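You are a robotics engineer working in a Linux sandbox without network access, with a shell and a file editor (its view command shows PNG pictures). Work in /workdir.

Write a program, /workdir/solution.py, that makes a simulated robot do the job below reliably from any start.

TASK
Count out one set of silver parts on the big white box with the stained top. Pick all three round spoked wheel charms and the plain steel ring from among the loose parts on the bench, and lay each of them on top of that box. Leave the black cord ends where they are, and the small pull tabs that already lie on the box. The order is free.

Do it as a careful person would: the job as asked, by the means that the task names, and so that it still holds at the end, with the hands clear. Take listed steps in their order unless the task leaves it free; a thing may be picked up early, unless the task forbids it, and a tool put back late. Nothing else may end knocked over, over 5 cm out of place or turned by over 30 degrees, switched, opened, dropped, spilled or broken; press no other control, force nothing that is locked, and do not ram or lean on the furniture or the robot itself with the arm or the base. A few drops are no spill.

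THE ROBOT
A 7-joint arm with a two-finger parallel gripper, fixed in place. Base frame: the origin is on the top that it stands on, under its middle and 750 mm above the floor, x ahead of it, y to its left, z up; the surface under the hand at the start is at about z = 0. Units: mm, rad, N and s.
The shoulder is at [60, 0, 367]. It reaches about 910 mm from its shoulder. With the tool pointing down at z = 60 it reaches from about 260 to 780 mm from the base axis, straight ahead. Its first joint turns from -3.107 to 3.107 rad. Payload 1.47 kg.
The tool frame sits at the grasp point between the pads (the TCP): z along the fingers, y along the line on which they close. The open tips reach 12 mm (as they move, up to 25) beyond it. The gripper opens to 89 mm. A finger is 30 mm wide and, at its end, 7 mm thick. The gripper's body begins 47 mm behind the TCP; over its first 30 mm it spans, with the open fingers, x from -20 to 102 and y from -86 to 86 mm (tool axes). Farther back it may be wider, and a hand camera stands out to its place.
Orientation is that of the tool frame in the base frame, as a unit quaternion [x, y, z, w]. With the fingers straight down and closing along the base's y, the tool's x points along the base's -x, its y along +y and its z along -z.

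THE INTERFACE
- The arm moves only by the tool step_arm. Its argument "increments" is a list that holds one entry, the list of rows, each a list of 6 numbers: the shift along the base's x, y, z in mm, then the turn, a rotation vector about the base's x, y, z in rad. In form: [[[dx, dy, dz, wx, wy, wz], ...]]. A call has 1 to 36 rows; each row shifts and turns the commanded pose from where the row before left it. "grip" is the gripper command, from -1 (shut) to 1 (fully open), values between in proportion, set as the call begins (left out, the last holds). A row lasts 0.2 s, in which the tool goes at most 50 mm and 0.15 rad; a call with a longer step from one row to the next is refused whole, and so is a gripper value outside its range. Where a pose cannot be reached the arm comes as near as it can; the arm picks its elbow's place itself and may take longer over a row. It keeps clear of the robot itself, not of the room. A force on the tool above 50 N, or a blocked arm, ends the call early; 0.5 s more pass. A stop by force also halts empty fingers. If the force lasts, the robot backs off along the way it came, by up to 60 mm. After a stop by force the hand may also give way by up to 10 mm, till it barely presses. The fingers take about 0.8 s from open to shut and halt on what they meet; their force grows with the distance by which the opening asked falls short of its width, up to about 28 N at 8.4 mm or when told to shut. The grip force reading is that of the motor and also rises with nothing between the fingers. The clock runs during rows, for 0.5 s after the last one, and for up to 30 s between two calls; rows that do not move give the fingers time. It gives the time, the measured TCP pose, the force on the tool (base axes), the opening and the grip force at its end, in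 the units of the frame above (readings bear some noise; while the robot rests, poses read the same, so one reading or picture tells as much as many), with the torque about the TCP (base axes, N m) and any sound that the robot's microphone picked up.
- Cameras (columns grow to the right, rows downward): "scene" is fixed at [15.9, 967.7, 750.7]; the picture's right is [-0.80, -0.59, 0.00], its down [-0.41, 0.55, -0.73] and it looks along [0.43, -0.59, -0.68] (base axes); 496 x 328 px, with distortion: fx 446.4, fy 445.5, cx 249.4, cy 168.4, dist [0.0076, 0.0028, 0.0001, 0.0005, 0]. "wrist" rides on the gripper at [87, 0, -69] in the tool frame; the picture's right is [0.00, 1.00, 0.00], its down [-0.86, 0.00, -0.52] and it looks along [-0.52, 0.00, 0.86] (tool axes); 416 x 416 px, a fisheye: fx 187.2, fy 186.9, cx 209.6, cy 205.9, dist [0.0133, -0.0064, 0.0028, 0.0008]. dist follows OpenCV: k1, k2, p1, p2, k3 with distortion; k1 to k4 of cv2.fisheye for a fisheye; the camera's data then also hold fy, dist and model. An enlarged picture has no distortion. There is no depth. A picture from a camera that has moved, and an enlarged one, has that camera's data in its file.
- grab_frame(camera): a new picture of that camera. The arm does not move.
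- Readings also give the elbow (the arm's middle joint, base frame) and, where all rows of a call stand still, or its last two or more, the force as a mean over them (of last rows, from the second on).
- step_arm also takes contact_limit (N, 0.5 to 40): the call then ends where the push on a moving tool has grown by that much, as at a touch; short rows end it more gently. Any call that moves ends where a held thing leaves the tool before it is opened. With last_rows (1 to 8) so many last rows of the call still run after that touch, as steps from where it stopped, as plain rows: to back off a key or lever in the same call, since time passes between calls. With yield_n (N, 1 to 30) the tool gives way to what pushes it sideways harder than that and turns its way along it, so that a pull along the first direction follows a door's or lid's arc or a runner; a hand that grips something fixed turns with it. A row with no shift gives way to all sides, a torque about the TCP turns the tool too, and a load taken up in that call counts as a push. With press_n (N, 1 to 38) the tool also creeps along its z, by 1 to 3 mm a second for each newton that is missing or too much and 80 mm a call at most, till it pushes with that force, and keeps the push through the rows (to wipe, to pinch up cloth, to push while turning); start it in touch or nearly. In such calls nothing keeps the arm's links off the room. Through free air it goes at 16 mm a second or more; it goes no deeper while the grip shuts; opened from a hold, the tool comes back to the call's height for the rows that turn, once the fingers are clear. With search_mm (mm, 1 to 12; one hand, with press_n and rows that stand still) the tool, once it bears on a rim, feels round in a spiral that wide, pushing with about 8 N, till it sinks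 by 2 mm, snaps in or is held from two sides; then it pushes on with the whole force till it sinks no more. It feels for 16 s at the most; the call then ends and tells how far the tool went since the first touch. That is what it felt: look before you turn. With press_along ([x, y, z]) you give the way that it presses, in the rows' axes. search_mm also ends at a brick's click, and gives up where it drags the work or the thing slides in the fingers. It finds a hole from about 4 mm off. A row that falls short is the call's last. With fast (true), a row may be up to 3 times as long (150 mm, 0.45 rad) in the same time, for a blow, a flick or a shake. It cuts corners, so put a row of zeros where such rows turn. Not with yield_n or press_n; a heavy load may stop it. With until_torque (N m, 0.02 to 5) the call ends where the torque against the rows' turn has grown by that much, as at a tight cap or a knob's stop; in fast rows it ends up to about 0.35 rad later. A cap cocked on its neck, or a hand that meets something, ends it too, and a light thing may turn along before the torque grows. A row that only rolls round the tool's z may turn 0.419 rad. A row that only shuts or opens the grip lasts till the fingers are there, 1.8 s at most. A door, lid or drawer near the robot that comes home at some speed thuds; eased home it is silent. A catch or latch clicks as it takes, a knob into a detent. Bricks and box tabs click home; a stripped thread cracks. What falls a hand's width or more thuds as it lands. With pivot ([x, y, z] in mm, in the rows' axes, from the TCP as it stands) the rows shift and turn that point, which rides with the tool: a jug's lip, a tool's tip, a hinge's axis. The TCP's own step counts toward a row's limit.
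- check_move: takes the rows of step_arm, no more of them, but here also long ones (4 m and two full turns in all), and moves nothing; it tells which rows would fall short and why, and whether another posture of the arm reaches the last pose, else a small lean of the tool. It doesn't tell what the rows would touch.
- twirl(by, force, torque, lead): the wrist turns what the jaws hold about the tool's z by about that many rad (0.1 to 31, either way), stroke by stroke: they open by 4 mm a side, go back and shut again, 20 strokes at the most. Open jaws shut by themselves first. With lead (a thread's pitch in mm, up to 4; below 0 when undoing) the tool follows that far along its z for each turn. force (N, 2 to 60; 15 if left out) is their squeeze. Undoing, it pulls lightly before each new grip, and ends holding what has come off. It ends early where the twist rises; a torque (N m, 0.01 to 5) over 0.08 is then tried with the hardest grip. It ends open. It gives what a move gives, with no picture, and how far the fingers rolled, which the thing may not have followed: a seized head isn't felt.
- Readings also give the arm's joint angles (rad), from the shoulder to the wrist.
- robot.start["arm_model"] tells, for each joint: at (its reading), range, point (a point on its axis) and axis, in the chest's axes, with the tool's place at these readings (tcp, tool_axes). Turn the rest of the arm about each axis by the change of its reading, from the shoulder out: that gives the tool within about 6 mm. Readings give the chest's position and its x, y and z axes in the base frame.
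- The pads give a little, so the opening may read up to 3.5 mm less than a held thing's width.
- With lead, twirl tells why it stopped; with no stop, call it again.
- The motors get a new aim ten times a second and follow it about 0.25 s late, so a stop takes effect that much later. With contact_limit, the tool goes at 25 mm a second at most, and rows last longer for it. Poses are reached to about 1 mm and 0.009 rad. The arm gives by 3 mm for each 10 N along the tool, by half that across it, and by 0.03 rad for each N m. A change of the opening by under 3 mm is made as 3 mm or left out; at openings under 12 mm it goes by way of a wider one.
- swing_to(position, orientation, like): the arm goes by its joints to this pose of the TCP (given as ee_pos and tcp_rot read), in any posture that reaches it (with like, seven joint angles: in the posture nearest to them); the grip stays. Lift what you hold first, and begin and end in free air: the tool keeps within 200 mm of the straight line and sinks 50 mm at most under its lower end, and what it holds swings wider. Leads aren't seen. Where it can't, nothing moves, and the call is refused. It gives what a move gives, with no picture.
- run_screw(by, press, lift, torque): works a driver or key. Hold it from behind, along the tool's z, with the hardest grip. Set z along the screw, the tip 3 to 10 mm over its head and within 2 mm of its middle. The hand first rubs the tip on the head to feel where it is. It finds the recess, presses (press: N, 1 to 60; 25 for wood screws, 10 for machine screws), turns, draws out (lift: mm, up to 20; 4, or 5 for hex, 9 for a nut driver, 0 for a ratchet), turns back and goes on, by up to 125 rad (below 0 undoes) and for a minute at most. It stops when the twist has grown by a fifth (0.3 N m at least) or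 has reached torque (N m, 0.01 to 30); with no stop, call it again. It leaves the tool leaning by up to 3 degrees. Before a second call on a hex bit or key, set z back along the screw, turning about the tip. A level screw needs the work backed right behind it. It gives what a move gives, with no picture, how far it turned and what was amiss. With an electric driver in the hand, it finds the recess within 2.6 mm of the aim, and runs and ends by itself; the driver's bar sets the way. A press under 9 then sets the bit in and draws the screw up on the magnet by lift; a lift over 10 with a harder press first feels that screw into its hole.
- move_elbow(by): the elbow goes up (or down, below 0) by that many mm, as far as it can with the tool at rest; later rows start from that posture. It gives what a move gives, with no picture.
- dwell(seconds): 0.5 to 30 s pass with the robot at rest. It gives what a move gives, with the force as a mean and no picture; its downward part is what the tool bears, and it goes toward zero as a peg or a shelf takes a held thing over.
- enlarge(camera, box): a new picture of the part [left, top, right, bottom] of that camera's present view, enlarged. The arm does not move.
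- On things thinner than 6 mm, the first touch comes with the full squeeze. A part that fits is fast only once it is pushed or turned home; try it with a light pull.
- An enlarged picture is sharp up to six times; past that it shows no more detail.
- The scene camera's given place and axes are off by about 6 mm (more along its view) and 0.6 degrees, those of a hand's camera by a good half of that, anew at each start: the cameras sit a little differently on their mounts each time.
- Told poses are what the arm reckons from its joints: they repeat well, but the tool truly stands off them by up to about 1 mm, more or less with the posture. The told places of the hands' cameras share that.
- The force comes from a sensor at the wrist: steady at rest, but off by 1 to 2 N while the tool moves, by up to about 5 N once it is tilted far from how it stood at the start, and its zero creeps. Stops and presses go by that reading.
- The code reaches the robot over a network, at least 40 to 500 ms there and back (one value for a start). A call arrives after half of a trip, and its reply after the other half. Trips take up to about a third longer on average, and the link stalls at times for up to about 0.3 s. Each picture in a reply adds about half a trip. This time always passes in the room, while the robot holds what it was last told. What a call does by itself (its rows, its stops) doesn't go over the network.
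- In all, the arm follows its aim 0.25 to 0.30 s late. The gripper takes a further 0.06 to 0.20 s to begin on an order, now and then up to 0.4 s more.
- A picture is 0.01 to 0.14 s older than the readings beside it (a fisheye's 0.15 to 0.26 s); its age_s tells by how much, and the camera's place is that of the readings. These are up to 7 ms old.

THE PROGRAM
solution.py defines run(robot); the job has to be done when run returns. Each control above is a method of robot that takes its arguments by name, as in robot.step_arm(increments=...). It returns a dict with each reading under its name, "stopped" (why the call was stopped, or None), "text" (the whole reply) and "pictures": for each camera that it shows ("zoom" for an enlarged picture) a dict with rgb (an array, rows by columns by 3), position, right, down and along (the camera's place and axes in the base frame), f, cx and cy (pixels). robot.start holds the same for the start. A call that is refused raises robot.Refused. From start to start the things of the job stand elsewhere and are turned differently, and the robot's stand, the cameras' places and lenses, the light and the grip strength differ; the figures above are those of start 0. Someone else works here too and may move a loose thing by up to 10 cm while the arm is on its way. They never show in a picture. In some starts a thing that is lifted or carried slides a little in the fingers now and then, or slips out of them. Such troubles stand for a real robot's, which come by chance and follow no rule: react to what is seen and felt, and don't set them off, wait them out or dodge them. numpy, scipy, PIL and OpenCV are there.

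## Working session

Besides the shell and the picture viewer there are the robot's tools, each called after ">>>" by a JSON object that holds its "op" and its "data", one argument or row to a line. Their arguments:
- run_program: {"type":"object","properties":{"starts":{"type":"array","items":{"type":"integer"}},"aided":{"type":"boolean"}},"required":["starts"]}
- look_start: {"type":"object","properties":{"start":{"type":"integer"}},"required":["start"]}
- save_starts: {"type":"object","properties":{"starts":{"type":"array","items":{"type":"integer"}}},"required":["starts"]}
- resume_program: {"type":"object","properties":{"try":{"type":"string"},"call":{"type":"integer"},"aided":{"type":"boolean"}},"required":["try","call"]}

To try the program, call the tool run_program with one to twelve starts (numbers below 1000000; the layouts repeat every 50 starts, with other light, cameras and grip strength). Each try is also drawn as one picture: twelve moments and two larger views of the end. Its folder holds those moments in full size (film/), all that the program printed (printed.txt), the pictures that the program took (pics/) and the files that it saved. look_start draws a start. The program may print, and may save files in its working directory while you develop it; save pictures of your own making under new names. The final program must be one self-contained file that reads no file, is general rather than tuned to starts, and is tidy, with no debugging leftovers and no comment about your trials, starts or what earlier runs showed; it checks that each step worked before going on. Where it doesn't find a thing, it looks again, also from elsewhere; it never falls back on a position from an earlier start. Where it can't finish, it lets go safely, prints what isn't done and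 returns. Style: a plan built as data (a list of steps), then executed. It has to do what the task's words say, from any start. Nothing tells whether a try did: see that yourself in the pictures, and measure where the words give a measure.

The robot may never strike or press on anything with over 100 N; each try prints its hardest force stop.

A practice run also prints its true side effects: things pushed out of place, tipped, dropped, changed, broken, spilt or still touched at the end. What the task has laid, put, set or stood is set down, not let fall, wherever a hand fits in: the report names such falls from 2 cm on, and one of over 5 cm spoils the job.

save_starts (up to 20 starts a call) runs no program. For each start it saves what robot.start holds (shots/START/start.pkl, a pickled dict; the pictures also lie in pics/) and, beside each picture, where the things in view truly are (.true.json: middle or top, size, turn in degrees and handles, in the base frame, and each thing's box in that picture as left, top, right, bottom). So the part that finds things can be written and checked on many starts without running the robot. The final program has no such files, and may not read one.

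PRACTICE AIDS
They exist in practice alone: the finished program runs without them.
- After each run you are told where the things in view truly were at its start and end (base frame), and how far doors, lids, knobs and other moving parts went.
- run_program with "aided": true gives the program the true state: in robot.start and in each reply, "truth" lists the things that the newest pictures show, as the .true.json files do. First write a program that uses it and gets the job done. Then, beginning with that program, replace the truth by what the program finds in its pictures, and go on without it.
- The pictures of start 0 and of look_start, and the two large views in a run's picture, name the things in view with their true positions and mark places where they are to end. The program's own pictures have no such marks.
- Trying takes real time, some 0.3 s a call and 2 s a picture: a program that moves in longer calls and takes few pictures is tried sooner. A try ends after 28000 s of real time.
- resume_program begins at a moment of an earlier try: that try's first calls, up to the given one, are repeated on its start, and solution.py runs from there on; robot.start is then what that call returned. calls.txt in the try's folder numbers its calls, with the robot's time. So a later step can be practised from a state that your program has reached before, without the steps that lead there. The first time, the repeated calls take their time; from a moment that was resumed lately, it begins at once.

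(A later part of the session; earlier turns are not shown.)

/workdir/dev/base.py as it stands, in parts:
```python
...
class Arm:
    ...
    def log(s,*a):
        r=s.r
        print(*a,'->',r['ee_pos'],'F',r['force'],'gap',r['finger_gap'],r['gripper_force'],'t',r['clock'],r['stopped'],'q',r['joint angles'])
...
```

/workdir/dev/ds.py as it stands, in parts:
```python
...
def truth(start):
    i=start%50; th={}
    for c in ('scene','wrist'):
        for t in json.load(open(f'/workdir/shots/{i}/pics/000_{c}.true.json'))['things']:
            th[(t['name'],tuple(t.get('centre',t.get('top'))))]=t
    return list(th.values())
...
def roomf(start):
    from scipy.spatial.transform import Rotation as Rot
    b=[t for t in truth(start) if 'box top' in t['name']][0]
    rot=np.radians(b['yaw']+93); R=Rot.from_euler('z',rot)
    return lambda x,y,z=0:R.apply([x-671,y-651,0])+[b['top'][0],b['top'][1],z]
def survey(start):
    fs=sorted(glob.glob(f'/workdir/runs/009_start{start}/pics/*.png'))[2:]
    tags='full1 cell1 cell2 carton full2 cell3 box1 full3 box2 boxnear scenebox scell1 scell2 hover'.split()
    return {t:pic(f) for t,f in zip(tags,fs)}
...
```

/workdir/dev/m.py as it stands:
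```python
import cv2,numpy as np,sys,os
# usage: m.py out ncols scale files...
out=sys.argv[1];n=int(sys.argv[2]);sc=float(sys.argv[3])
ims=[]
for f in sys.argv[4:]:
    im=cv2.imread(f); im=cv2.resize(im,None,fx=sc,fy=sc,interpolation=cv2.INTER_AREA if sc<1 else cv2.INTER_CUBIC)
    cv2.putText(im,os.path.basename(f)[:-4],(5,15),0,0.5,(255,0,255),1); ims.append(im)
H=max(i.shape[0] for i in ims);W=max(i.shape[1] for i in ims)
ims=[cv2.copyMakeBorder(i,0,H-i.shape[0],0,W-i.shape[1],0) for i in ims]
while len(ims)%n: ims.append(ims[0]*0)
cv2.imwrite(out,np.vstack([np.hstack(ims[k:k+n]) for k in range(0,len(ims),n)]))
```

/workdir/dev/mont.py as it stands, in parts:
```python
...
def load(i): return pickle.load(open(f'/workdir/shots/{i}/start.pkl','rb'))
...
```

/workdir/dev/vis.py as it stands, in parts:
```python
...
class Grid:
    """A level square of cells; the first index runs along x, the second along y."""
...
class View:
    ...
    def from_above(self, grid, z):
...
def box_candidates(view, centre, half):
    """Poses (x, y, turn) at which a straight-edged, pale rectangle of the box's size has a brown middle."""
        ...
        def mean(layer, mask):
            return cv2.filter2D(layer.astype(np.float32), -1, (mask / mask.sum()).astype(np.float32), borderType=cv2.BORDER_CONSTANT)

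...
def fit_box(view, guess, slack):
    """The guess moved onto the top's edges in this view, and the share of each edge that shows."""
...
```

View /workdir/dev/m1.png

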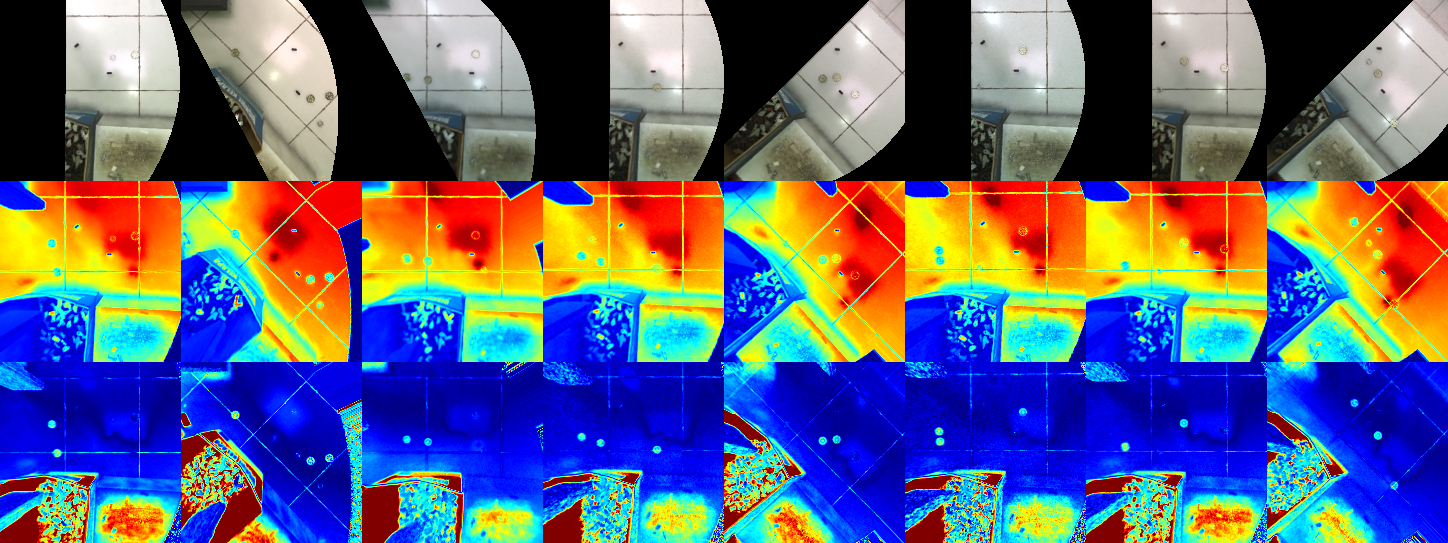

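```bash
cd /workdir; ls; ls dev runs; cat dev/base.py; cat dev/vis.py; cat dev/ds.py
```

```text
dev
pics
runs
shots
solution.py
start0
dev:
base.py
box0.py
ds.py
m.py
m1.png
m2.png
meas.py
mont.py
t1.py
t2.py
t3.py
t4.py
t5.py
tab.py
vis.py

runs:
002_start1
003_start0
004_start6
005_start4
005_start6
006_start11
006_start14
006_start4
006_start8
007_start11
007_start61
008_start14
009_start1
009_start13
009_start19
009_start2
009_start53
009_start55
009_start7
009_start9
import numpy as np, pickle
from scipy.spatial.transform import Rotation as Rot
def orient(yaw,lean=0.):
    return Rot.from_euler('z',yaw)*Rot.from_euler('y',-lean)*Rot.from_euler('x',np.pi)
def tip(g): return 12+np.sqrt(55**2-(g/2-9)**2)-42.04
def grip_for(g): return g/44.45-1
def project(c,P):
    d=np.asarray(P,float)-c['position']
    x,y,z=d@c['right'],d@c['down'],d@c['along']
    if c.get('model')=='fisheye':
        r=np.hypot(x,y)+1e-9; t=np.arctan2(r,z); k=c['dist']
        s=t*(1+k[0]*t**2+k[1]*t**4+k[2]*t**6+k[3]*t**8)/r
        a,b=x*s,y*s
    else: a,b=x/z,y/z
    return np.stack([c['f']*a+c['cx'],c.get('fy',c['f'])*b+c['cy']],-1)
class Arm:
    def __init__(s,robot):
        s.robot=robot; s.r=robot.start
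        p=s.pos; az=np.arctan2(p[1],p[0]-60)
        x=Rot.from_quat(s.r['tcp_rot']).apply([1,0,0]); y=np.arctan2(x[1],x[0])
        g=az-s.r['joint angles'][6]
        s.yaw=y+2*np.pi*np.round((g-y)/2/np.pi); s.lean=0.
    @property
    def pos(s): return np.array(s.r['ee_pos'])
    def move(s,p,yaw=None,lean=None,step=40,**kw):
        yaw=s.yaw if yaw is None else yaw; lean=s.lean if lean is None else lean
        d=np.array(p,float)-s.pos
        n=int(max(1,np.ceil(np.linalg.norm(d)/step),np.ceil(np.hypot(yaw-s.yaw,lean-s.lean)/0.13)))
        R=Rot.from_quat(s.r['tcp_rot']); rows=[]
        for k in range(1,n+1):
            N=orient(s.yaw+(yaw-s.yaw)*k/n,s.lean+(lean-s.lean)*k/n)
            rows.append(list(d/n)+list((N*R.inv()).as_rotvec())); R=N
        for k in range(0,n,36):
            s.r=s.robot.step_arm(increments=[rows[k:k+36]],**kw)
        M=Rot.from_quat(s.r['tcp_rot']).as_matrix()
        y=np.arctan2(M[0,1],-M[1,1]); s.yaw=y+2*np.pi*np.round(((yaw+s.yaw)/2-y)/2/np.pi); s.lean=np.arcsin(M[2,0])
        s.log('move',np.round(p,1))
        return s.r
    def log(s,*a):
        r=s.r
        print(*a,'->',r['ee_pos'],'F',r['force'],'gap',r['finger_gap'],r['gripper_force'],'t',r['clock'],r['stopped'],'q',r['joint angles'])
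    def grip(s,g,n=1):
        s.r=s.robot.step_arm(increments=[[[0]*6]*n],grip=float(np.clip(grip_for(g),-1,1))); s.log('grip',g)
    def zoom(s,cam,P,half):
        c=s.robot.start['pictures'][cam]
        if cam=='wrist':
            R0=Rot.from_quat(s.robot.start['tcp_rot']); R=Rot.from_quat(s.r['tcp_rot'])
            P=(R0*R.inv()).apply(np.array(P)-s.pos)+s.robot.start['ee_pos']
        u,v=project(c,P); H,W=c['rgb'].shape[:2]
        hx=half*W/H
        b=[max(0,u-hx),max(0,v-half),min(W,u+hx),min(H,v+half)]
        return s.robot.enlarge(camera=cam,box=[int(x) for x in b])
import cv2
import numpy as np
from scipy import ndimage, optimize
from scipy.spatial.transform import Rotation

BOX_SIZE = np.array([300.0, 240.0])
BOX_HEIGHT = 90.0
PART_HEIGHT = 2.5
RADIUS = {"wheel charm": 16.5, "steel ring": 11.5}


def turned(angle):
    c, s = np.cos(angle), np.sin(angle)
    return np.array([[c, -s], [s, c]])


class Grid:
    """A level square of cells; the first index runs along x, the second along y."""

    def __init__(self, centre, half, pitch):
        self.pitch = pitch
        self.corner = np.asarray(centre, float)[:2] - half
        steps = np.arange(0.0, 2 * half + pitch / 2, pitch)
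        self.xy = self.corner + np.stack(np.meshgrid(steps, steps, indexing="ij"), -1)

    def read(self, layer, xy):
        at = (np.asarray(xy) - self.corner) / self.pitch
        values = ndimage.map_coordinates(layer, at.reshape(-1, 2).T, order=1, mode="nearest")
        return values.reshape(at.shape[:-1])


class View:
    def __init__(self, picture, on_hand=False, mount_error=np.zeros(6)):
        self.picture, self.on_hand = picture, on_hand
        axes = np.array([picture[k] for k in ("right", "down", "along")], float).T
        self.place = picture["position"] + axes @ mount_error[:3]
        self.axes = axes @ Rotation.from_rotvec(mount_error[3:]).as_matrix()

    def pixels(self, local):
        p = self.picture
        side = np.hypot(local[..., 0], local[..., 1]) + 1e-9
        k = p.get("dist", np.zeros(4))
        if p.get("model") == "fisheye":
            r = np.arctan2(side, local[..., 2])
            r = r * np.polyval([k[3], k[2], k[1], k[0], 1], r * r)
        else:
            r = side / np.maximum(local[..., 2], 1e-3)
            r = r * np.polyval([k[1], k[0], 1], np.minimum(r * r, 2))
        return local[..., :2] * (r / side)[..., None] * [p["f"], p.get("fy", p["f"])] + [p["cx"], p["cy"]]

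    def from_above(self, grid, z):
        local = (np.dstack([grid.xy, np.full(grid.xy.shape[:2], z)]) - self.place) @ self.axes
        uv = self.pixels(local).clip(-9, 9999).astype(np.float32)
        rgb = self.picture["rgb"]
        seen = ((uv >= 1) & (uv <= np.array(rgb.shape[1::-1]) - 2)).all(-1)
        seen &= local[..., 2] > 0.5 * np.linalg.norm(local, axis=-1)
        if self.on_hand:
            seen &= local[..., 1] < 0.06 * local[..., 2]
        top = cv2.remap(rgb.astype(np.float32), uv, None, cv2.INTER_LINEAR, borderMode=cv2.BORDER_REPLICATE)
        return top + 4, seen


def edge_field(top, pitch, blur, faint):
    """Edge directions as doubled angles, of length near 1 wherever the contrast beats faint (per mm)."""
    smooth = cv2.GaussianBlur(np.log(top), (0, 0), blur / pitch)
    gx, gy = np.gradient(smooth, pitch, axis=(0, 1))
    field = ((gx + 1j * gy) ** 2).mean(-1)
    return field / (np.abs(field) + faint ** 2)


def match(field, kernel):
    return sum(cv2.filter2D(take(field).astype(np.float32), -1, take(kernel).astype(np.float32), borderType=cv2.BORDER_CONSTANT)
               for take in (np.real, np.imag))


def find_parts(view, centre, half, z, pitch=0.5):
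    """The charms and rings lying on the level z, as (kind, xy, score): circular edges, and a charm's spokes."""
    grid = Grid(centre, half + 20, pitch)
    top, seen = view.from_above(grid, z + PART_HEIGHT)
    field = edge_field(top, pitch, 0.45, 0.03) * seen
    n = int(18 / pitch)
    offset = (np.arange(-n, n + 1)[:, None] + 1j * np.arange(-n, n + 1)) * pitch
    radius, angle = np.abs(offset), np.angle(offset)

    def circling(inner, outer, sectors):
        sector = np.floor((angle + np.pi) / (2 * np.pi) * sectors) % sectors
        bands = [(radius >= inner) & (radius <= outer) & (sector == k) for k in range(sectors)]
        each = np.sort([match(field, band * np.exp(2j * angle) / band.sum()) for band in bands], axis=0)
        return (each.mean(0) + each[:2].mean(0)) / 2

    scores = {"wheel charm": 0.6 * circling(12, 17.5, 6) - 0.5 * circling(4.5, 9, 1),
              "steel ring": circling(7.5, 12.2, 6)}
    found = []
    for kind, score in scores.items():
        peaks = (score == ndimage.maximum_filter(score, int(12 / pitch))) & (score > THRESH) & seen
        for i, j in sorted(np.argwhere(peaks), key=lambda at: -score[tuple(at)]):
            weight = np.maximum(score - 0.8 * score[i, j], 0) * (np.linalg.norm(grid.xy - grid.xy[i, j], axis=-1) < 4)
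            xy = np.tensordot(weight, grid.xy, 2) / weight.sum()
            if np.abs(xy - centre[:2]).max() <= half and all(np.linalg.norm(xy - f[1]) > 15 for f in found):
                found.append((kind, xy, float(score[i, j])))
    return found


def box_outline(box, inset=0.0, count=24):
    """Points along the edges of the box's top and their outward normals, one row for each edge."""
    along = np.linspace(-0.92, 0.92, count)
    normals = np.array([[1, 0], [0, 1], [-1, 0], [0, -1]], float)
    points = (normals[:, None] + along[:, None] * normals[:, None, ::-1]) * (BOX_SIZE / 2 - inset)
    return box[:2] + points @ turned(box[2]).T, normals @ turned(box[2]).T


def box_candidates(view, centre, half):
    """Poses (x, y, turn) at which a straight-edged, pale rectangle of the box's size has a brown middle."""
    grid = Grid(centre, half, 5.0)
    top, seen = view.from_above(grid, BOX_HEIGHT)
    shade = top.mean(-1)
    white = np.median(top[seen & (shade >= np.percentile(shade[seen], 60))], axis=0)
    top = top / white
    shade = top.mean(-1)
    brown = ((top[..., 0] - top[..., 2]) / shade).clip(-0.3, 0.3)
    plain = (seen & (shade > 0.3) & (np.abs(brown) < 0.45)).astype(np.float32)
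    field = edge_field(top, grid.pitch, 4.0, 0.006) * seen
    offset = Grid((0, 0), 180, grid.pitch).xy
    found = []
    for turn in np.radians(np.arange(0, 180, 3)):
        local = np.abs(offset @ turned(turn)) - BOX_SIZE / 2
        out = local.max(-1)
        edge = (np.abs(out) < 5) * np.where(local[..., 0] > local[..., 1], 1, -1) * np.exp(2j * turn)
        middle, margin, inside = out < -65, (out < -8) & (out > -35), out < -8

        def mean(layer, mask):
            return cv2.filter2D(layer.astype(np.float32), -1, (mask / mask.sum()).astype(np.float32), borderType=cv2.BORDER_CONSTANT)

        stain = ((mean(brown, middle) - mean(brown, margin)) / 0.06).clip(0, 1)
        score = match(field, edge / np.abs(edge).sum()).clip(0) * stain * mean(plain, inside) ** 4
        at = np.unravel_index(score.argmax(), score.shape)
        found.append((float(score[at]), np.array([*grid.xy[at], turn])))
    return max(found, key=lambda f: f[0])


def fit_box(view, guess, slack):
    """The guess moved onto the top's edges in this view, and the share of each edge that shows."""
    grid = Grid(guess[:2], 200 + slack, 1.0)
    top, seen = view.from_above(grid, BOX_HEIGHT)
    box = np.array(guess, float)
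    for blur in (slack / 3, 1.2):
        field = edge_field(top, grid.pitch, 1.2, 0.02) * seen
        layers = [ndimage.gaussian_filter(take(field), blur) for take in (np.real, np.imag)]

        def support(pose):
            points, normals = box_outline(pose / [1, 1, 150], count=60)
            across = (normals[:, :1] + 1j * normals[:, 1:]) ** 2
            return (grid.read(layers[0], points) * across.real + grid.read(layers[1], points) * across.imag).mean(1)

        start = box * [1, 1, 150]
        best = optimize.minimize(lambda pose: -support(pose).mean(), start, method="Nelder-Mead",
                                 options={"initial_simplex": start + np.vstack([np.zeros(3), 2 * blur * np.eye(3)]), "xatol": 0.1})
        box = best.x / [1, 1, 150]
    return box, support(best.x)
THRESH=0.25
import glob,json,numpy as np,cv2,re
def truth(start):
    i=start%50; th={}
    for c in ('scene','wrist'):
        for t in json.load(open(f'/workdir/shots/{i}/pics/000_{c}.true.json'))['things']:
            th[(t['name'],tuple(t.get('centre',t.get('top'))))]=t
    return list(th.values())
def pic(f):
    c={k:(np.array(v) if isinstance(v,list) else v) for k,v in json.load(open(f[:-4]+'.json')).items()}
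    c['rgb']=cv2.imread(f)[:,:,::-1].copy(); return c
def roomf(start):
    from scipy.spatial.transform import Rotation as Rot
    b=[t for t in truth(start) if 'box top' in t['name']][0]
    rot=np.radians(b['yaw']+93); R=Rot.from_euler('z',rot)
    return lambda x,y,z=0:R.apply([x-671,y-651,0])+[b['top'][0],b['top'][1],z]
def survey(start):
    fs=sorted(glob.glob(f'/workdir/runs/009_start{start}/pics/*.png'))[2:]
    tags='full1 cell1 cell2 carton full2 cell3 box1 full3 box2 boxnear scenebox scell1 scell2 hover'.split()
    return {t:pic(f) for t,f in zip(tags,fs)}
STARTS=[1,2,7,9,13,19,53,55]
```

View /workdir/start0/pics/000_scene.png

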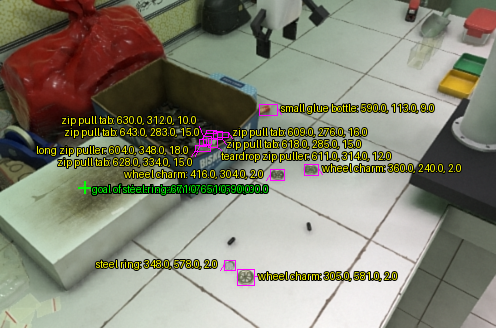

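View /workdir/start0/pics/000_wrist.png

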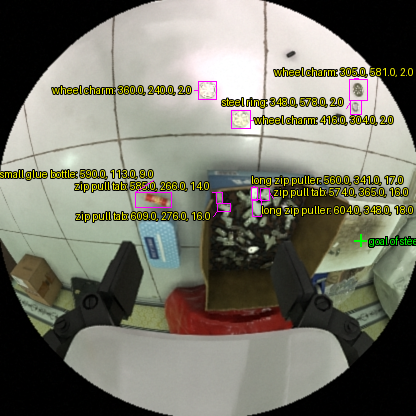

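```bash
cd /workdir; cat solution.py; cat dev/t5.py; python3 -c "
import sys; sys.path.insert(0,'dev')
from ds import *
for t in truth(1): print(t)
import pickle
s=pickle.load(open('shots/1/start.pkl','rb'))
print(s.keys()); print(s['arm_model']); print(s['text'])
"
```

```text
import numpy as np, pickle
from scipy.spatial.transform import Rotation as Rot
def orient(yaw,lean=0.):
    return Rot.from_euler('z',yaw)*Rot.from_euler('y',-lean)*Rot.from_euler('x',np.pi)
def tip(g): return 12+np.sqrt(55**2-(g/2-9)**2)-42.04
def grip_for(g): return g/44.45-1
def project(c,P):
    d=np.asarray(P,float)-c['position']
    x,y,z=d@c['right'],d@c['down'],d@c['along']
    if c.get('model')=='fisheye':
        r=np.hypot(x,y)+1e-9; t=np.arctan2(r,z); k=c['dist']
        s=t*(1+k[0]*t**2+k[1]*t**4+k[2]*t**6+k[3]*t**8)/r
        a,b=x*s,y*s
    else: a,b=x/z,y/z
    return np.stack([c['f']*a+c['cx'],c.get('fy',c['f'])*b+c['cy']],-1)
class Arm:
    def __init__(s,robot):
        s.robot=robot; s.r=robot.start
        p=s.pos; az=np.arctan2(p[1],p[0]-60)
        x=Rot.from_quat(s.r['tcp_rot']).apply([1,0,0]); y=np.arctan2(x[1],x[0])
        g=az-s.r['joint angles'][6]
        s.yaw=y+2*np.pi*np.round((g-y)/2/np.pi); s.lean=0.
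    @property
    def pos(s): return np.array(s.r['ee_pos'])
    def move(s,p,yaw=None,lean=None,step=40,**kw):
        yaw=s.yaw if yaw is None else yaw; lean=s.lean if lean is None else lean
        d=np.array(p,float)-s.pos
        n=int(max(1,np.ceil(np.linalg.norm(d)/step),np.ceil(np.hypot(yaw-s.yaw,lean-s.lean)/0.13)))
        R=Rot.from_quat(s.r['tcp_rot']); rows=[]
        for k in range(1,n+1):
            N=orient(s.yaw+(yaw-s.yaw)*k/n,s.lean+(lean-s.lean)*k/n)
            rows.append(list(d/n)+list((N*R.inv()).as_rotvec())); R=N
        for k in range(0,n,36):
            s.r=s.robot.step_arm(increments=[rows[k:k+36]],**kw)
        M=Rot.from_quat(s.r['tcp_rot']).as_matrix()
        y=np.arctan2(M[0,1],-M[1,1]); s.yaw=y+2*np.pi*np.round(((yaw+s.yaw)/2-y)/2/np.pi); s.lean=np.arcsin(M[2,0])
        s.log('move',np.round(p,1))
        return s.r
    def log(s,*a):
        r=s.r
        print(*a,'->',r['ee_pos'],'F',r['force'],'gap',r['finger_gap'],r['gripper_force'],'t',r['clock'],r['stopped'],'q',r['joint angles'])
    def grip(s,g,n=1):
        s.r=s.robot.step_arm(increments=[[[0]*6]*n],grip=float(np.clip(grip_for(g),-1,1))); s.log('grip',g)
    def zoom(s,cam,P,half):
        c=s.robot.start['pictures'][cam]
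        if cam=='wrist':
            R0=Rot.from_quat(s.robot.start['tcp_rot']); R=Rot.from_quat(s.r['tcp_rot'])
            P=(R0*R.inv()).apply(np.array(P)-s.pos)+s.robot.start['ee_pos']
        u,v=project(c,P); H,W=c['rgb'].shape[:2]
        hx=half*W/H
        b=[max(0,u-hx),max(0,v-half),min(W,u+hx),min(H,v+half)]
        return s.robot.enlarge(camera=cam,box=[int(x) for x in b])
Arm.log=lambda s,*a:None
def look(a,cam,P,rad):
    c=a.robot.start['pictures'][cam]
    t=np.linspace(0,2*np.pi,16); Q=np.array(P,float)+rad*np.c_[np.cos(t),np.sin(t),0*t]
    if cam=='wrist':
        R0=Rot.from_quat(a.robot.start['tcp_rot']); R=Rot.from_quat(a.r['tcp_rot'])
        Q=(R0*R.inv()).apply(Q-a.pos)+a.robot.start['ee_pos']
    uv=project(c,Q); H,W=c['rgb'].shape[:2]
    b=np.r_[np.clip(uv.min(0),0,[W-20,H-20]),np.clip(uv.max(0),20,[W,H])]
    return a.robot.enlarge(camera=cam,box=[int(x) for x in b])
def run(robot):
    a=Arm(robot); data=[]
    T=robot.start['truth']
    b=[t for t in T if 'box top' in t['name']][0]
    rot=np.radians(b['yaw']+93); R=Rot.from_euler('z',rot)
    room=lambda x,y,z:R.apply([x-671,y-651,0])+[b['top'][0],b['top'][1],z]
    def keep(tag,r):
        data.append((tag,list(r['pictures'].values())[0],r['truth'],a.pos,a.r['tcp_rot'],a.r['finger_gap']))
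    if a.yaw<0: a.move([400,200,300],yaw=0)
    a.move(room(420,330,300),yaw=np.pi+rot-0.3)
    keep('full',robot.grab_frame(camera='wrist'))
    keep('cell',look(a,'wrist',room(370,310,0),150))
    keep('cell',look(a,'wrist',room(370,550,0),150))
    keep('carton',look(a,'wrist',room(530,380,0),170))
    a.move(room(400,520,300),yaw=np.pi/2+rot)
    keep('full',robot.grab_frame(camera='wrist'))
    keep('cell',look(a,'wrist',room(370,550,0),150))
    keep('box',look(a,'wrist',b['top'],190))
    p=room(500,570,260); az=np.arctan2(p[1],p[0]-60)
    a.move(p,yaw=az,lean=0.5)
    keep('full',robot.grab_frame(camera='wrist'))
    keep('box',look(a,'wrist',b['top'],190))
    keep('boxnear',look(a,'wrist',room(620,590,90),90))
    keep('scenebox',look(a,'scene',b['top'],190))
    a.move(room(400,520,300),lean=0)
    a.move([250,150,300])
    keep('scenecell',look(a,'scene',room(370,310,0),150))
    keep('scenecell',look(a,'scene',room(370,550,0),150))
    ps=[t for t in T if t['name']=='steel ring'][:1]+[t for t in T if t['name']=='wheel charm'][:1]
    for t in ps:
        x,y,_=t['centre']; az=np.arctan2(y,x-60)
        if np.hypot(x-60,y)>710: continue
        a.move([x,y,205],yaw=min(np.pi+rot,az+2.8)); a.grip(37 if 'ring' in t['name'] else 47)
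        keep('hover',look(a,'wrist',[x,y,0],100))
        if np.hypot(*(R.inv().apply([x-b['top'][0],y-b['top'][1],0])[:1]+671-500))<65: continue
        a.move([x,y,50]); keep('near',look(a,'wrist',[x,y,0],35)); a.move([x,y,205])
    pickle.dump((T,data),open('data.pkl','wb'))
from vis import *; from ds import *
rows=[]
for s in STARTS:
    S=survey(s); room=roomf(s); col=[]
    v=View(S['full2' if s%2 else 'full1'],True); g=Grid(room(450,450),360,4.0); top,seen=v.from_above(g,0)
    shade=top.mean(-1); white=np.median(top[seen&(shade>=np.percentile(shade[seen],40))],axis=0)
    n=top/white; L=n.mean(-1); ch=np.linalg.norm(n/L[...,None]-1,axis=-1)
    rows.append(np.vstack([(np.clip(top[...,::-1],0,255)*seen[...,None]).astype(np.uint8),cv2.applyColorMap(np.clip(L*200,0,255).astype(np.uint8),cv2.COLORMAP_JET),cv2.applyColorMap(np.clip(ch*800,0,255).astype(np.uint8),cv2.COLORMAP_JET)]))
cv2.imwrite('m1.png',np.hstack(rows))
{'name': 'wheel charm', 'centre': [336.0, 299.0, 2.0], 'size': [34.0, 32.0, 4.0], 'yaw': -132.0, 'tilt': 0, 'foot_top_z': [0.0, 4.0], 'box': [202, 88, 219, 103]}
{'name': 'white counting box top', 'top': [671.0, 652.0, 90.0], 'size': [270.0, 210.0], 'yaw': -93.0}
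{'name': 'wheel charm', 'centre': [307.0, 633.0, 2.0], 'size': [34.0, 32.0, 4.0], 'yaw': 21.0, 'tilt': 0, 'foot_top_z': [0.0, 4.0], 'box': [341, 94, 356, 112]}
{'name': 'wheel charm', 'centre': [452.0, 320.0, 2.0], 'size': [34.0, 32.0, 4.0], 'yaw': -85.0, 'tilt': 0, 'foot_top_z': [0.0, 4.0], 'box': [212, 142, 228, 157]}
{'name': 'steel ring', 'centre': [318.0, 544.0, 2.0], 'size': [25.0, 25.0, 6.0], 'yaw': 110.0, 'tilt': 0, 'foot_top_z': [-1.0, 5.0], 'box': [314, 94, 325, 106]}
{'name': 'zip pull tab', 'centre': [593.0, 331.0, 16.0], 'size': [28.0, 11.0, 2.0], 'yaw': 10.0, 'tilt': 14, 'foot_top_z': [13.0, 20.0]}
{'name': 'zip pull tab', 'centre': [609.0, 276.0, 16.0], 'size': [28.0, 11.0, 2.0], 'yaw': -115.0, 'tilt': 4, 'foot_top_z': [15.0, 18.0]}
{'name': 'long zip puller', 'centre': [604.0, 348.0, 18.0], 'size': [54.0, 16.0, 2.0], 'yaw': 25.0, 'tilt': 4, 'foot_top_z': [15.0, 21.0], 'box': [226, 206, 236, 221]}
{'name': 'teardrop zip puller', 'centre': [611.0, 314.0, 12.0], 'size': [28.0, 17.0, 2.0], 'yaw': 80.0, 'tilt': 32, 'foot_top_z': [3.0, 22.0]}
{'name': 'zip pull tab', 'centre': [618.0, 285.0, 15.0], 'size': [28.0, 11.0, 2.0], 'yaw': 164.0, 'tilt': 4, 'foot_top_z': [13.0, 17.0]}
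{'name': 'long zip puller', 'centre': [608.0, 363.0, 14.0], 'size': [54.0, 16.0, 2.0], 'yaw': -62.0, 'tilt': 0, 'foot_top_z': [13.0, 15.0]}
{'name': 'cord end', 'centre': [614.0, 255.0, 9.0], 'size': [21.0, 9.0, 9.0], 'yaw': 20.0, 'tilt': 0, 'foot_top_z': [4.0, 13.0]}
{'name': 'zip pull tab', 'centre': [628.0, 334.0, 15.0], 'size': [28.0, 11.0, 2.0], 'yaw': -33.0, 'tilt': 6, 'foot_top_z': [13.0, 18.0]}
{'name': 'zip pull tab', 'centre': [630.0, 312.0, 10.0], 'size': [28.0, 11.0, 2.0], 'yaw': -1.0, 'tilt': 41, 'foot_top_z': [4.0, 17.0]}
{'name': 'open parts carton', 'centre': [677.0, 367.0, 72.0], 'size': [280.0, 354.0, 143.0], 'yaw': -90.0, 'tilt': 0, 'foot_top_z': [0.0, 143.0], 'box': [174, 180, 317, 308]}
{'name': 'zip pull tab', 'centre': [624.0, 382.0, 14.0], 'size': [28.0, 11.0, 2.0], 'yaw': -48.0, 'tilt': 19, 'foot_top_z': [10.0, 17.0]}
dict_keys(['stopped', 'text', 'clock', 'ee_pos', 'tcp_rot', 'force', 'torque', 'finger_gap', 'gripper_force', 'joint angles', 'elbow', 'chest position', 'chest axes', 'pictures', 'arm_model'])
{'at': [0.54542, 0.05079, 0.11903, 1.96995, -0.00768, 1.12277, -2.47418], 'range': [[-3.05433, 3.05433], [-2.02458, 2.05949], [-3.05433, 3.05433], [-0.05236, 3.15905], [-3.05433, 3.05433], [-1.65806, 3.10669], [-3.05433, 3.05433]], 'point': [[60.0, 0.0, 0.0], [60.0, 0.0, 0.0], [72.7, 7.7, 292.7], [114.0, 40.0, 290.0], [383.1, 251.3, 211.0], [383.1, 251.3, 211.0], [442.7, 298.2, 113.9]], 'axis': [[0.0, 0.0, 1.0], [-0.5188, 0.8549, 0.0], [0.0434, 0.0263, 0.9987], [-0.6165, 0.7874, 0.006], [0.7075, 0.5573, -0.4346], [-0.6191, 0.7853, -0.0009], [-0.0006, -0.0017, -1.0]], 'slides': [False, False, False, False, False, False, False], 'tcp': [442.6, 298.0, -35.9], 'tool_axes': [[-1.0, -0.0002, 0.0006], [-0.0002, 1.0, -0.0017], [-0.0006, -0.0017, -1.0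]]}
clock: 0.0
ee_pos: [442.6, 298.0, 331.1]
tcp_rot: [0.0, 1.0, -0.001, 0.0]
force: [0.0, 0.0, 0.0]
torque: [0.0, 0.0, 0.0]
finger_gap: 88.7
gripper_force: 0.1
joint angles: [0.546, 0.051, 0.119, 1.97, -0.007, 1.122, -2.475]
elbow: [114.0, 39.9, 656.9]
chest position: [0.0, 0.0, 366.8]
chest axes: [[1.0, 0.0, 0.0], [0.0, 1.0, 0.0], [0.0, 0.0, 1.0]]
```

```bash
cd /workdir; python3 dev/m.py dev/m1.png 5 0.75 $(ls runs/009_start1/pics/*.png); python3 - <<'E'
import sys; sys.path.insert(0,'dev')
from ds import *
import pickle
for i in range(20):
    s=pickle.load(open(f'shots/{i}/start.pkl','rb'))
    T=truth(i)
    b=[t for t in T if 'box top' in t['name']]
    print(i,s['ee_pos'],np.round(s['tcp_rot'],2),b[0]['top'] if b else None,[ (t['name'][:5],t['centre'][:2]) for t in T if ('charm' in t['name'] or 'steel ring' == t['name']) and 'centre' in t])
E
```

```text
0 [476.3, 241.6, 306.2] [0. 1. 0. 0.] [671.0, 651.0, 90.0] [('wheel', [360.0, 240.0]), ('wheel', [305.0, 581.0]), ('wheel', [416.0, 304.0]), ('steel', [348.0, 578.0])]
1 [442.6, 298.0, 331.1] [ 0.  1. -0.  0.] [671.0, 652.0, 90.0] [('wheel', [336.0, 299.0]), ('wheel', [307.0, 633.0]), ('wheel', [452.0, 320.0]), ('steel', [318.0, 544.0])]
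2 [231.8, 306.6, 325.3] [ 0.  1.  0. -0.] [723.0, 340.0, 90.0] [('wheel', [274.0, 214.0]), ('wheel', [445.0, 584.0]), ('wheel', [456.0, 510.0]), ('steel', [555.0, 548.0])]
3 [268.7, 308.8, 283.5] [0. 1. 0. 0.] [671.0, 651.0, 90.0] [('wheel', [339.0, 480.0]), ('wheel', [366.0, 639.0]), ('wheel', [431.0, 249.0]), ('steel', [450.0, 382.0])]
4 [129.2, 399.2, 328.7] [0. 1. 0. 0.] [671.0, 651.0, 90.0] [('wheel', [447.0, 404.0]), ('wheel', [346.0, 455.0]), ('wheel', [421.0, 269.0]), ('steel', [332.0, 357.0])]
5 [431.5, 260.4, 247.2] [0. 1. 0. 0.] [723.0, 340.0, 90.0] [('wheel', [360.0, 439.0]), ('wheel', [559.0, 504.0]), ('wheel', [230.0, 347.0]), ('steel', [313.0, 404.0])]
6 [481.2, 232.4, 291.6] [-0.  1.  0.  0.] [671.0, 651.0, 90.0] [('wheel', [420.0, 511.0]), ('wheel', [412.0, 247.0]), ('wheel', [323.0, 367.0]), ('steel', [302.0, 608.0])]
7 [461.2, 37.5, 305.1] [0. 1. 0. 0.] [671.0, 651.0, 90.0] [('wheel', [397.0, 272.0]), ('wheel', [304.0, 545.0]), ('wheel', [407.0, 356.0]), ('steel', [441.0, 577.0])]
8 [429.3, 317.6, 310.6] [0. 1. 0. 0.] [723.0, 340.0, 90.0] [('wheel', [300.0, 273.0]), ('wheel', [477.0, 482.0]), ('wheel', [342.0, 471.0]), ('steel', [254.0, 289.0])]
9 [215.5, 332.6, 270.3] [ 0.  1. -0. -0.] [671.0, 651.0, 90.0] [('wheel', [445.0, 545.0]), ('wheel', [394.0, 241.0]), ('wheel', [418.0, 318.0]), ('steel', [329.0, 286.0])]
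10 [229.5, 373.7, 277.2] [0. 1. 0. 0.] [671.0, 651.0, 90.0] [('wheel', [315.0, 262.0]), ('wheel', [315.0, 560.0]), ('wheel', [434.0, 270.0]), ('steel', [432.0, 555.0])]
11 [413.7, 95.7, 331.9] [0. 1. 0. 0.] [671.0, 652.0, 90.0] [('wheel', [361.0, 264.0]), ('wheel', [343.0, 330.0]), ('wheel', [441.0, 501.0]), ('steel', [314.0, 424.0])]
12 [210.6, 324.9, 323.9] [-0.  1.  0.  0.] [723.0, 340.0, 90.0] [('wheel', [368.0, 431.0]), ('wheel', [314.0, 262.0]), ('wheel', [345.0, 379.0]), ('steel', [441.0, 549.0])]
13 [443.8, -31.5, 330.6] [0. 1. 0. 0.] [723.0, 340.0, 90.0] [('wheel', [372.0, 443.0]), ('wheel', [377.0, 387.0]), ('wheel', [438.0, 516.0]), ('steel', [312.0, 240.0])]
14 [416.1, 260.3, 257.7] [0. 1. 0. 0.] [723.0, 340.0, 90.0] [('wheel', [372.0, 498.0]), ('wheel', [517.0, 537.0]), ('wheel', [462.0, 406.0]), ('steel', [381.0, 411.0])]
15 [64.4, 526.1, 267.2] [0. 1. 0. 0.] [723.0, 340.0, 90.0] [('wheel', [240.0, 300.0]), ('wheel', [351.0, 367.0]), ('wheel', [287.0, 327.0]), ('steel', [554.0, 535.0])]
16 [516.0, 136.0, 224.9] [ 0.  1.  0. -0.] [723.0, 340.0, 90.0] [('wheel', [297.0, 236.0]), ('wheel', [429.0, 405.0]), ('wheel', [404.0, 519.0]), ('steel', [441.0, 563.0])]
17 [431.7, 92.0, 333.2] [0. 1. 0. 0.] [671.0, 651.0, 90.0] [('wheel', [414.0, 314.0]), ('wheel', [398.0, 425.0]), ('wheel', [319.0, 336.0]), ('steel', [353.0, 233.0])]
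18 [474.1, 245.6, 276.1] [0. 1. 0. 0.] [671.0, 651.0, 90.0] [('wheel', [362.0, 225.0]), ('wheel', [392.0, 465.0]), ('wheel', [348.0, 316.0]), ('steel', [383.0, 291.0])]
19 [230.4, 279.9, 332.1] [0. 1. 0. 0.] [671.0, 651.0, 90.0] [('wheel', [374.0, 225.0]), ('wheel', [300.0, 556.0]), ('wheel', [414.0, 229.0]), ('steel', [442.0, 386.0])]
```

View /workdir/dev/m1.png

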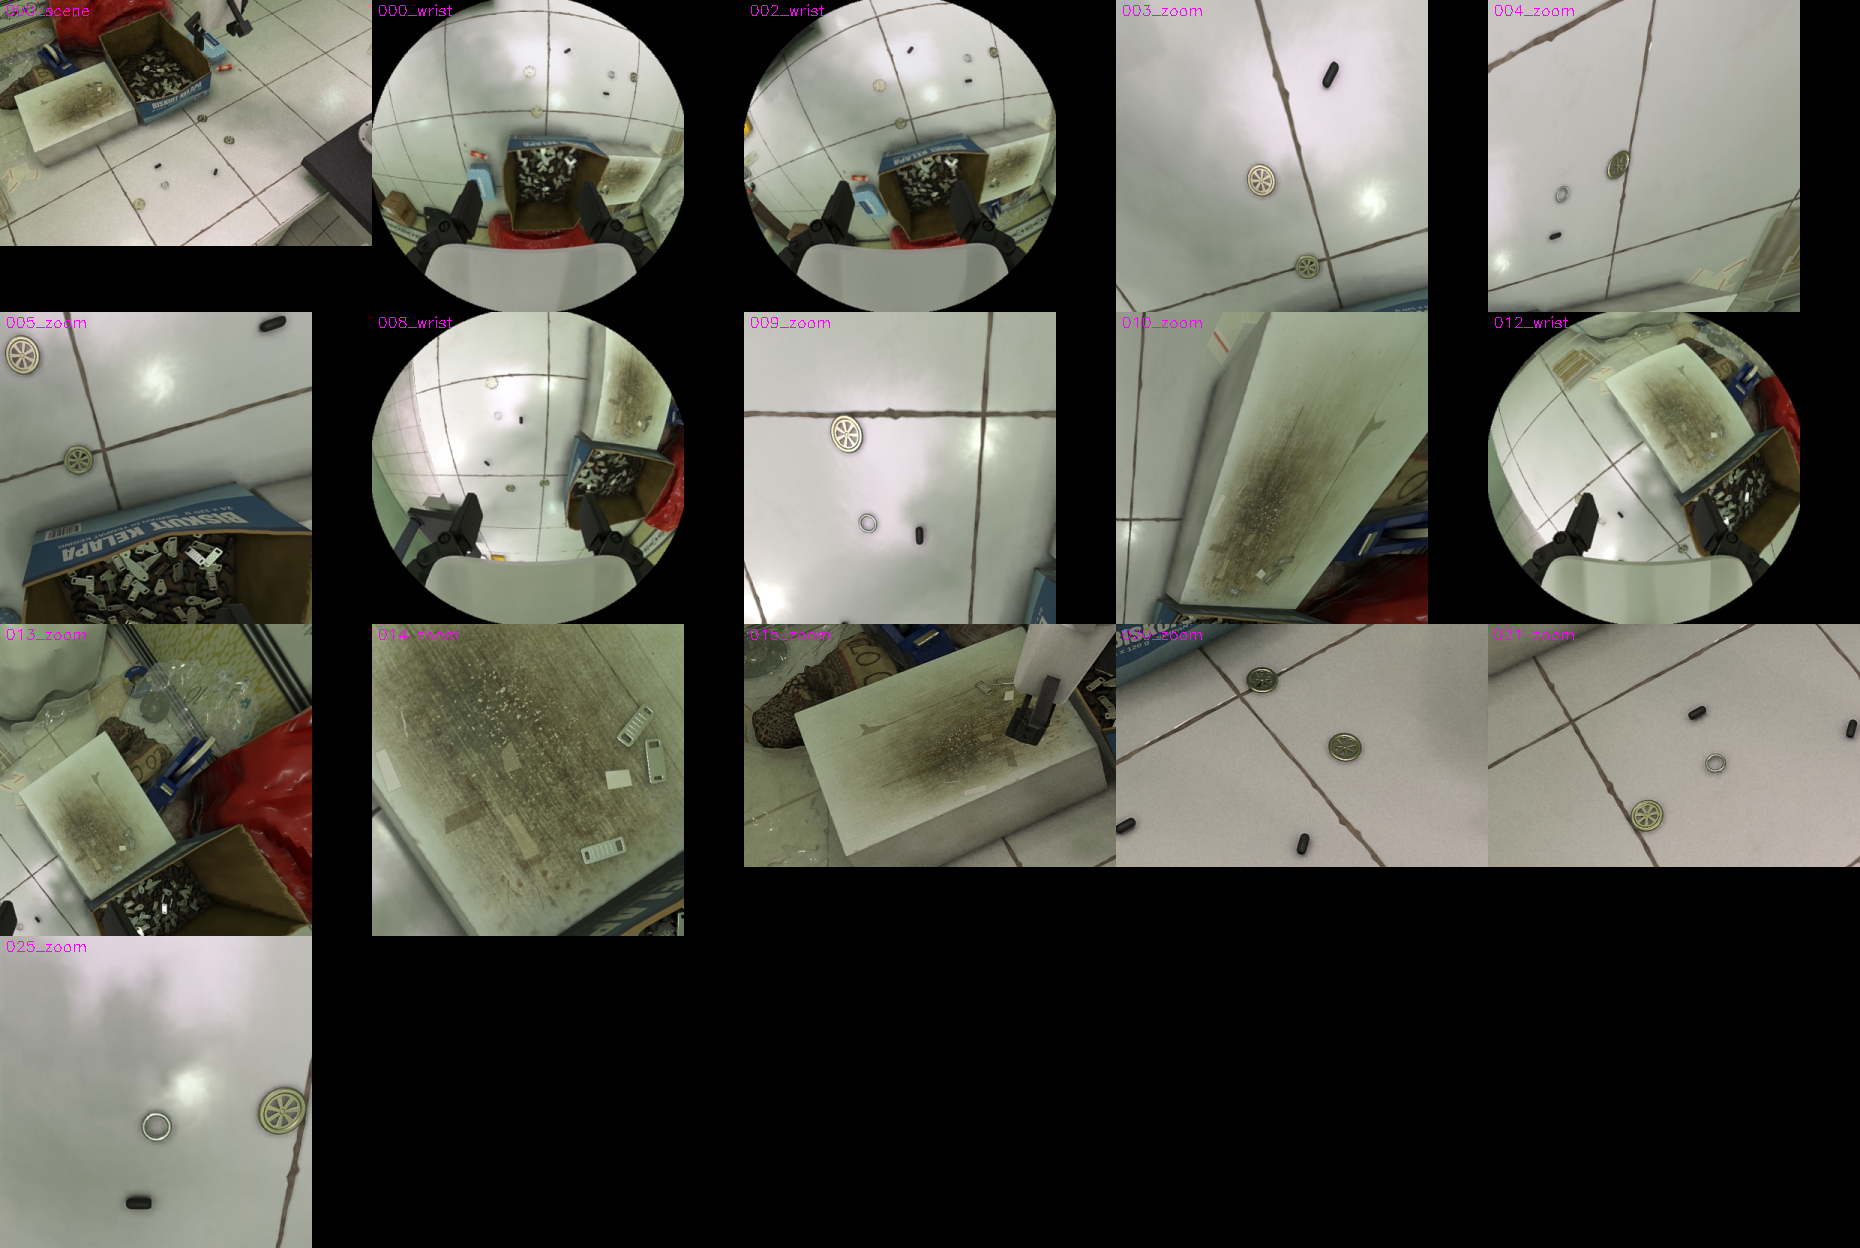

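```bash
cd /workdir/dev; cat > t6.py <<'E'
from vis import *; from ds import *; from mont import load
import time
cols=[]
for s in STARTS:
    S=survey(s); room=roomf(s)
    sc=pic(f'/workdir/runs/009_start{s}/pics/000_scene.png')
    _,guess=box_candidates(View(sc),(400,200),800)
    v=View(S['box2'],True)
    b,sup=fit_box(v,guess,30)
    tb=[t for t in truth(s) if 'box top' in t['name']][0]
    print(s,np.round(guess[:2]-tb['top'][:2]),np.round(b[:2]-tb['top'][:2],1),round((np.degrees(b[2])-tb['yaw']+90)%180-90,1),np.round(sup,2))
    g=Grid(room(650,600),110,1.0); col=[]
    for tag in ('boxnear','box2'):
        top,seen=View(S[tag],True).from_above(g,91)
        L=np.log(top.mean(-1)); 
        sm=cv2.GaussianBlur(L,(0,0),0.8); gx,gy=np.gradient(sm)
        e=np.sqrt(cv2.GaussianBlur(gx**2+gy**2,(0,0),3))
        col+=[np.clip(top[...,::-1],0,255).astype(np.uint8),cv2.applyColorMap(np.clip(e*2500,0,255).astype(np.uint8),cv2.COLORMAP_JET)]
    cols.append(np.vstack(col))
cv2.imwrite('m1.png',np.hstack(cols))
E
python3 t6.py
```

```text
1 [ -1. -12.] [-4.5 -4.7] 0.2 [0.73 0.48 0.54 0.93]
2 [ 7. -5.] [ 1.5 -2.7] 0.2 [0.83 0.62 0.   0.75]
7 [-6. -1.] [ 1.2 -2.6] 0.0 [0.   0.63 0.8  0.55]
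9 [4. 4.] [-12.7   0.2] 0.1 [0.76 0.28 0.16 0.94]
13 [-3.  5.] [1.1 0.4] 0.1 [0.83 0.63 0.   0.76]
19 [-16.  -1.] [-2.6  2.9] 0.5 [0.01 0.52 0.73 0.78]
53 [ 4. -1.] [-2.1 -0.6] 0.3 [0.01 0.68 0.71 0.9 ]
55 [ 7. 10.] [-4.2 -2.6] 0.5 [0.83 0.58 0.   0.71]
```

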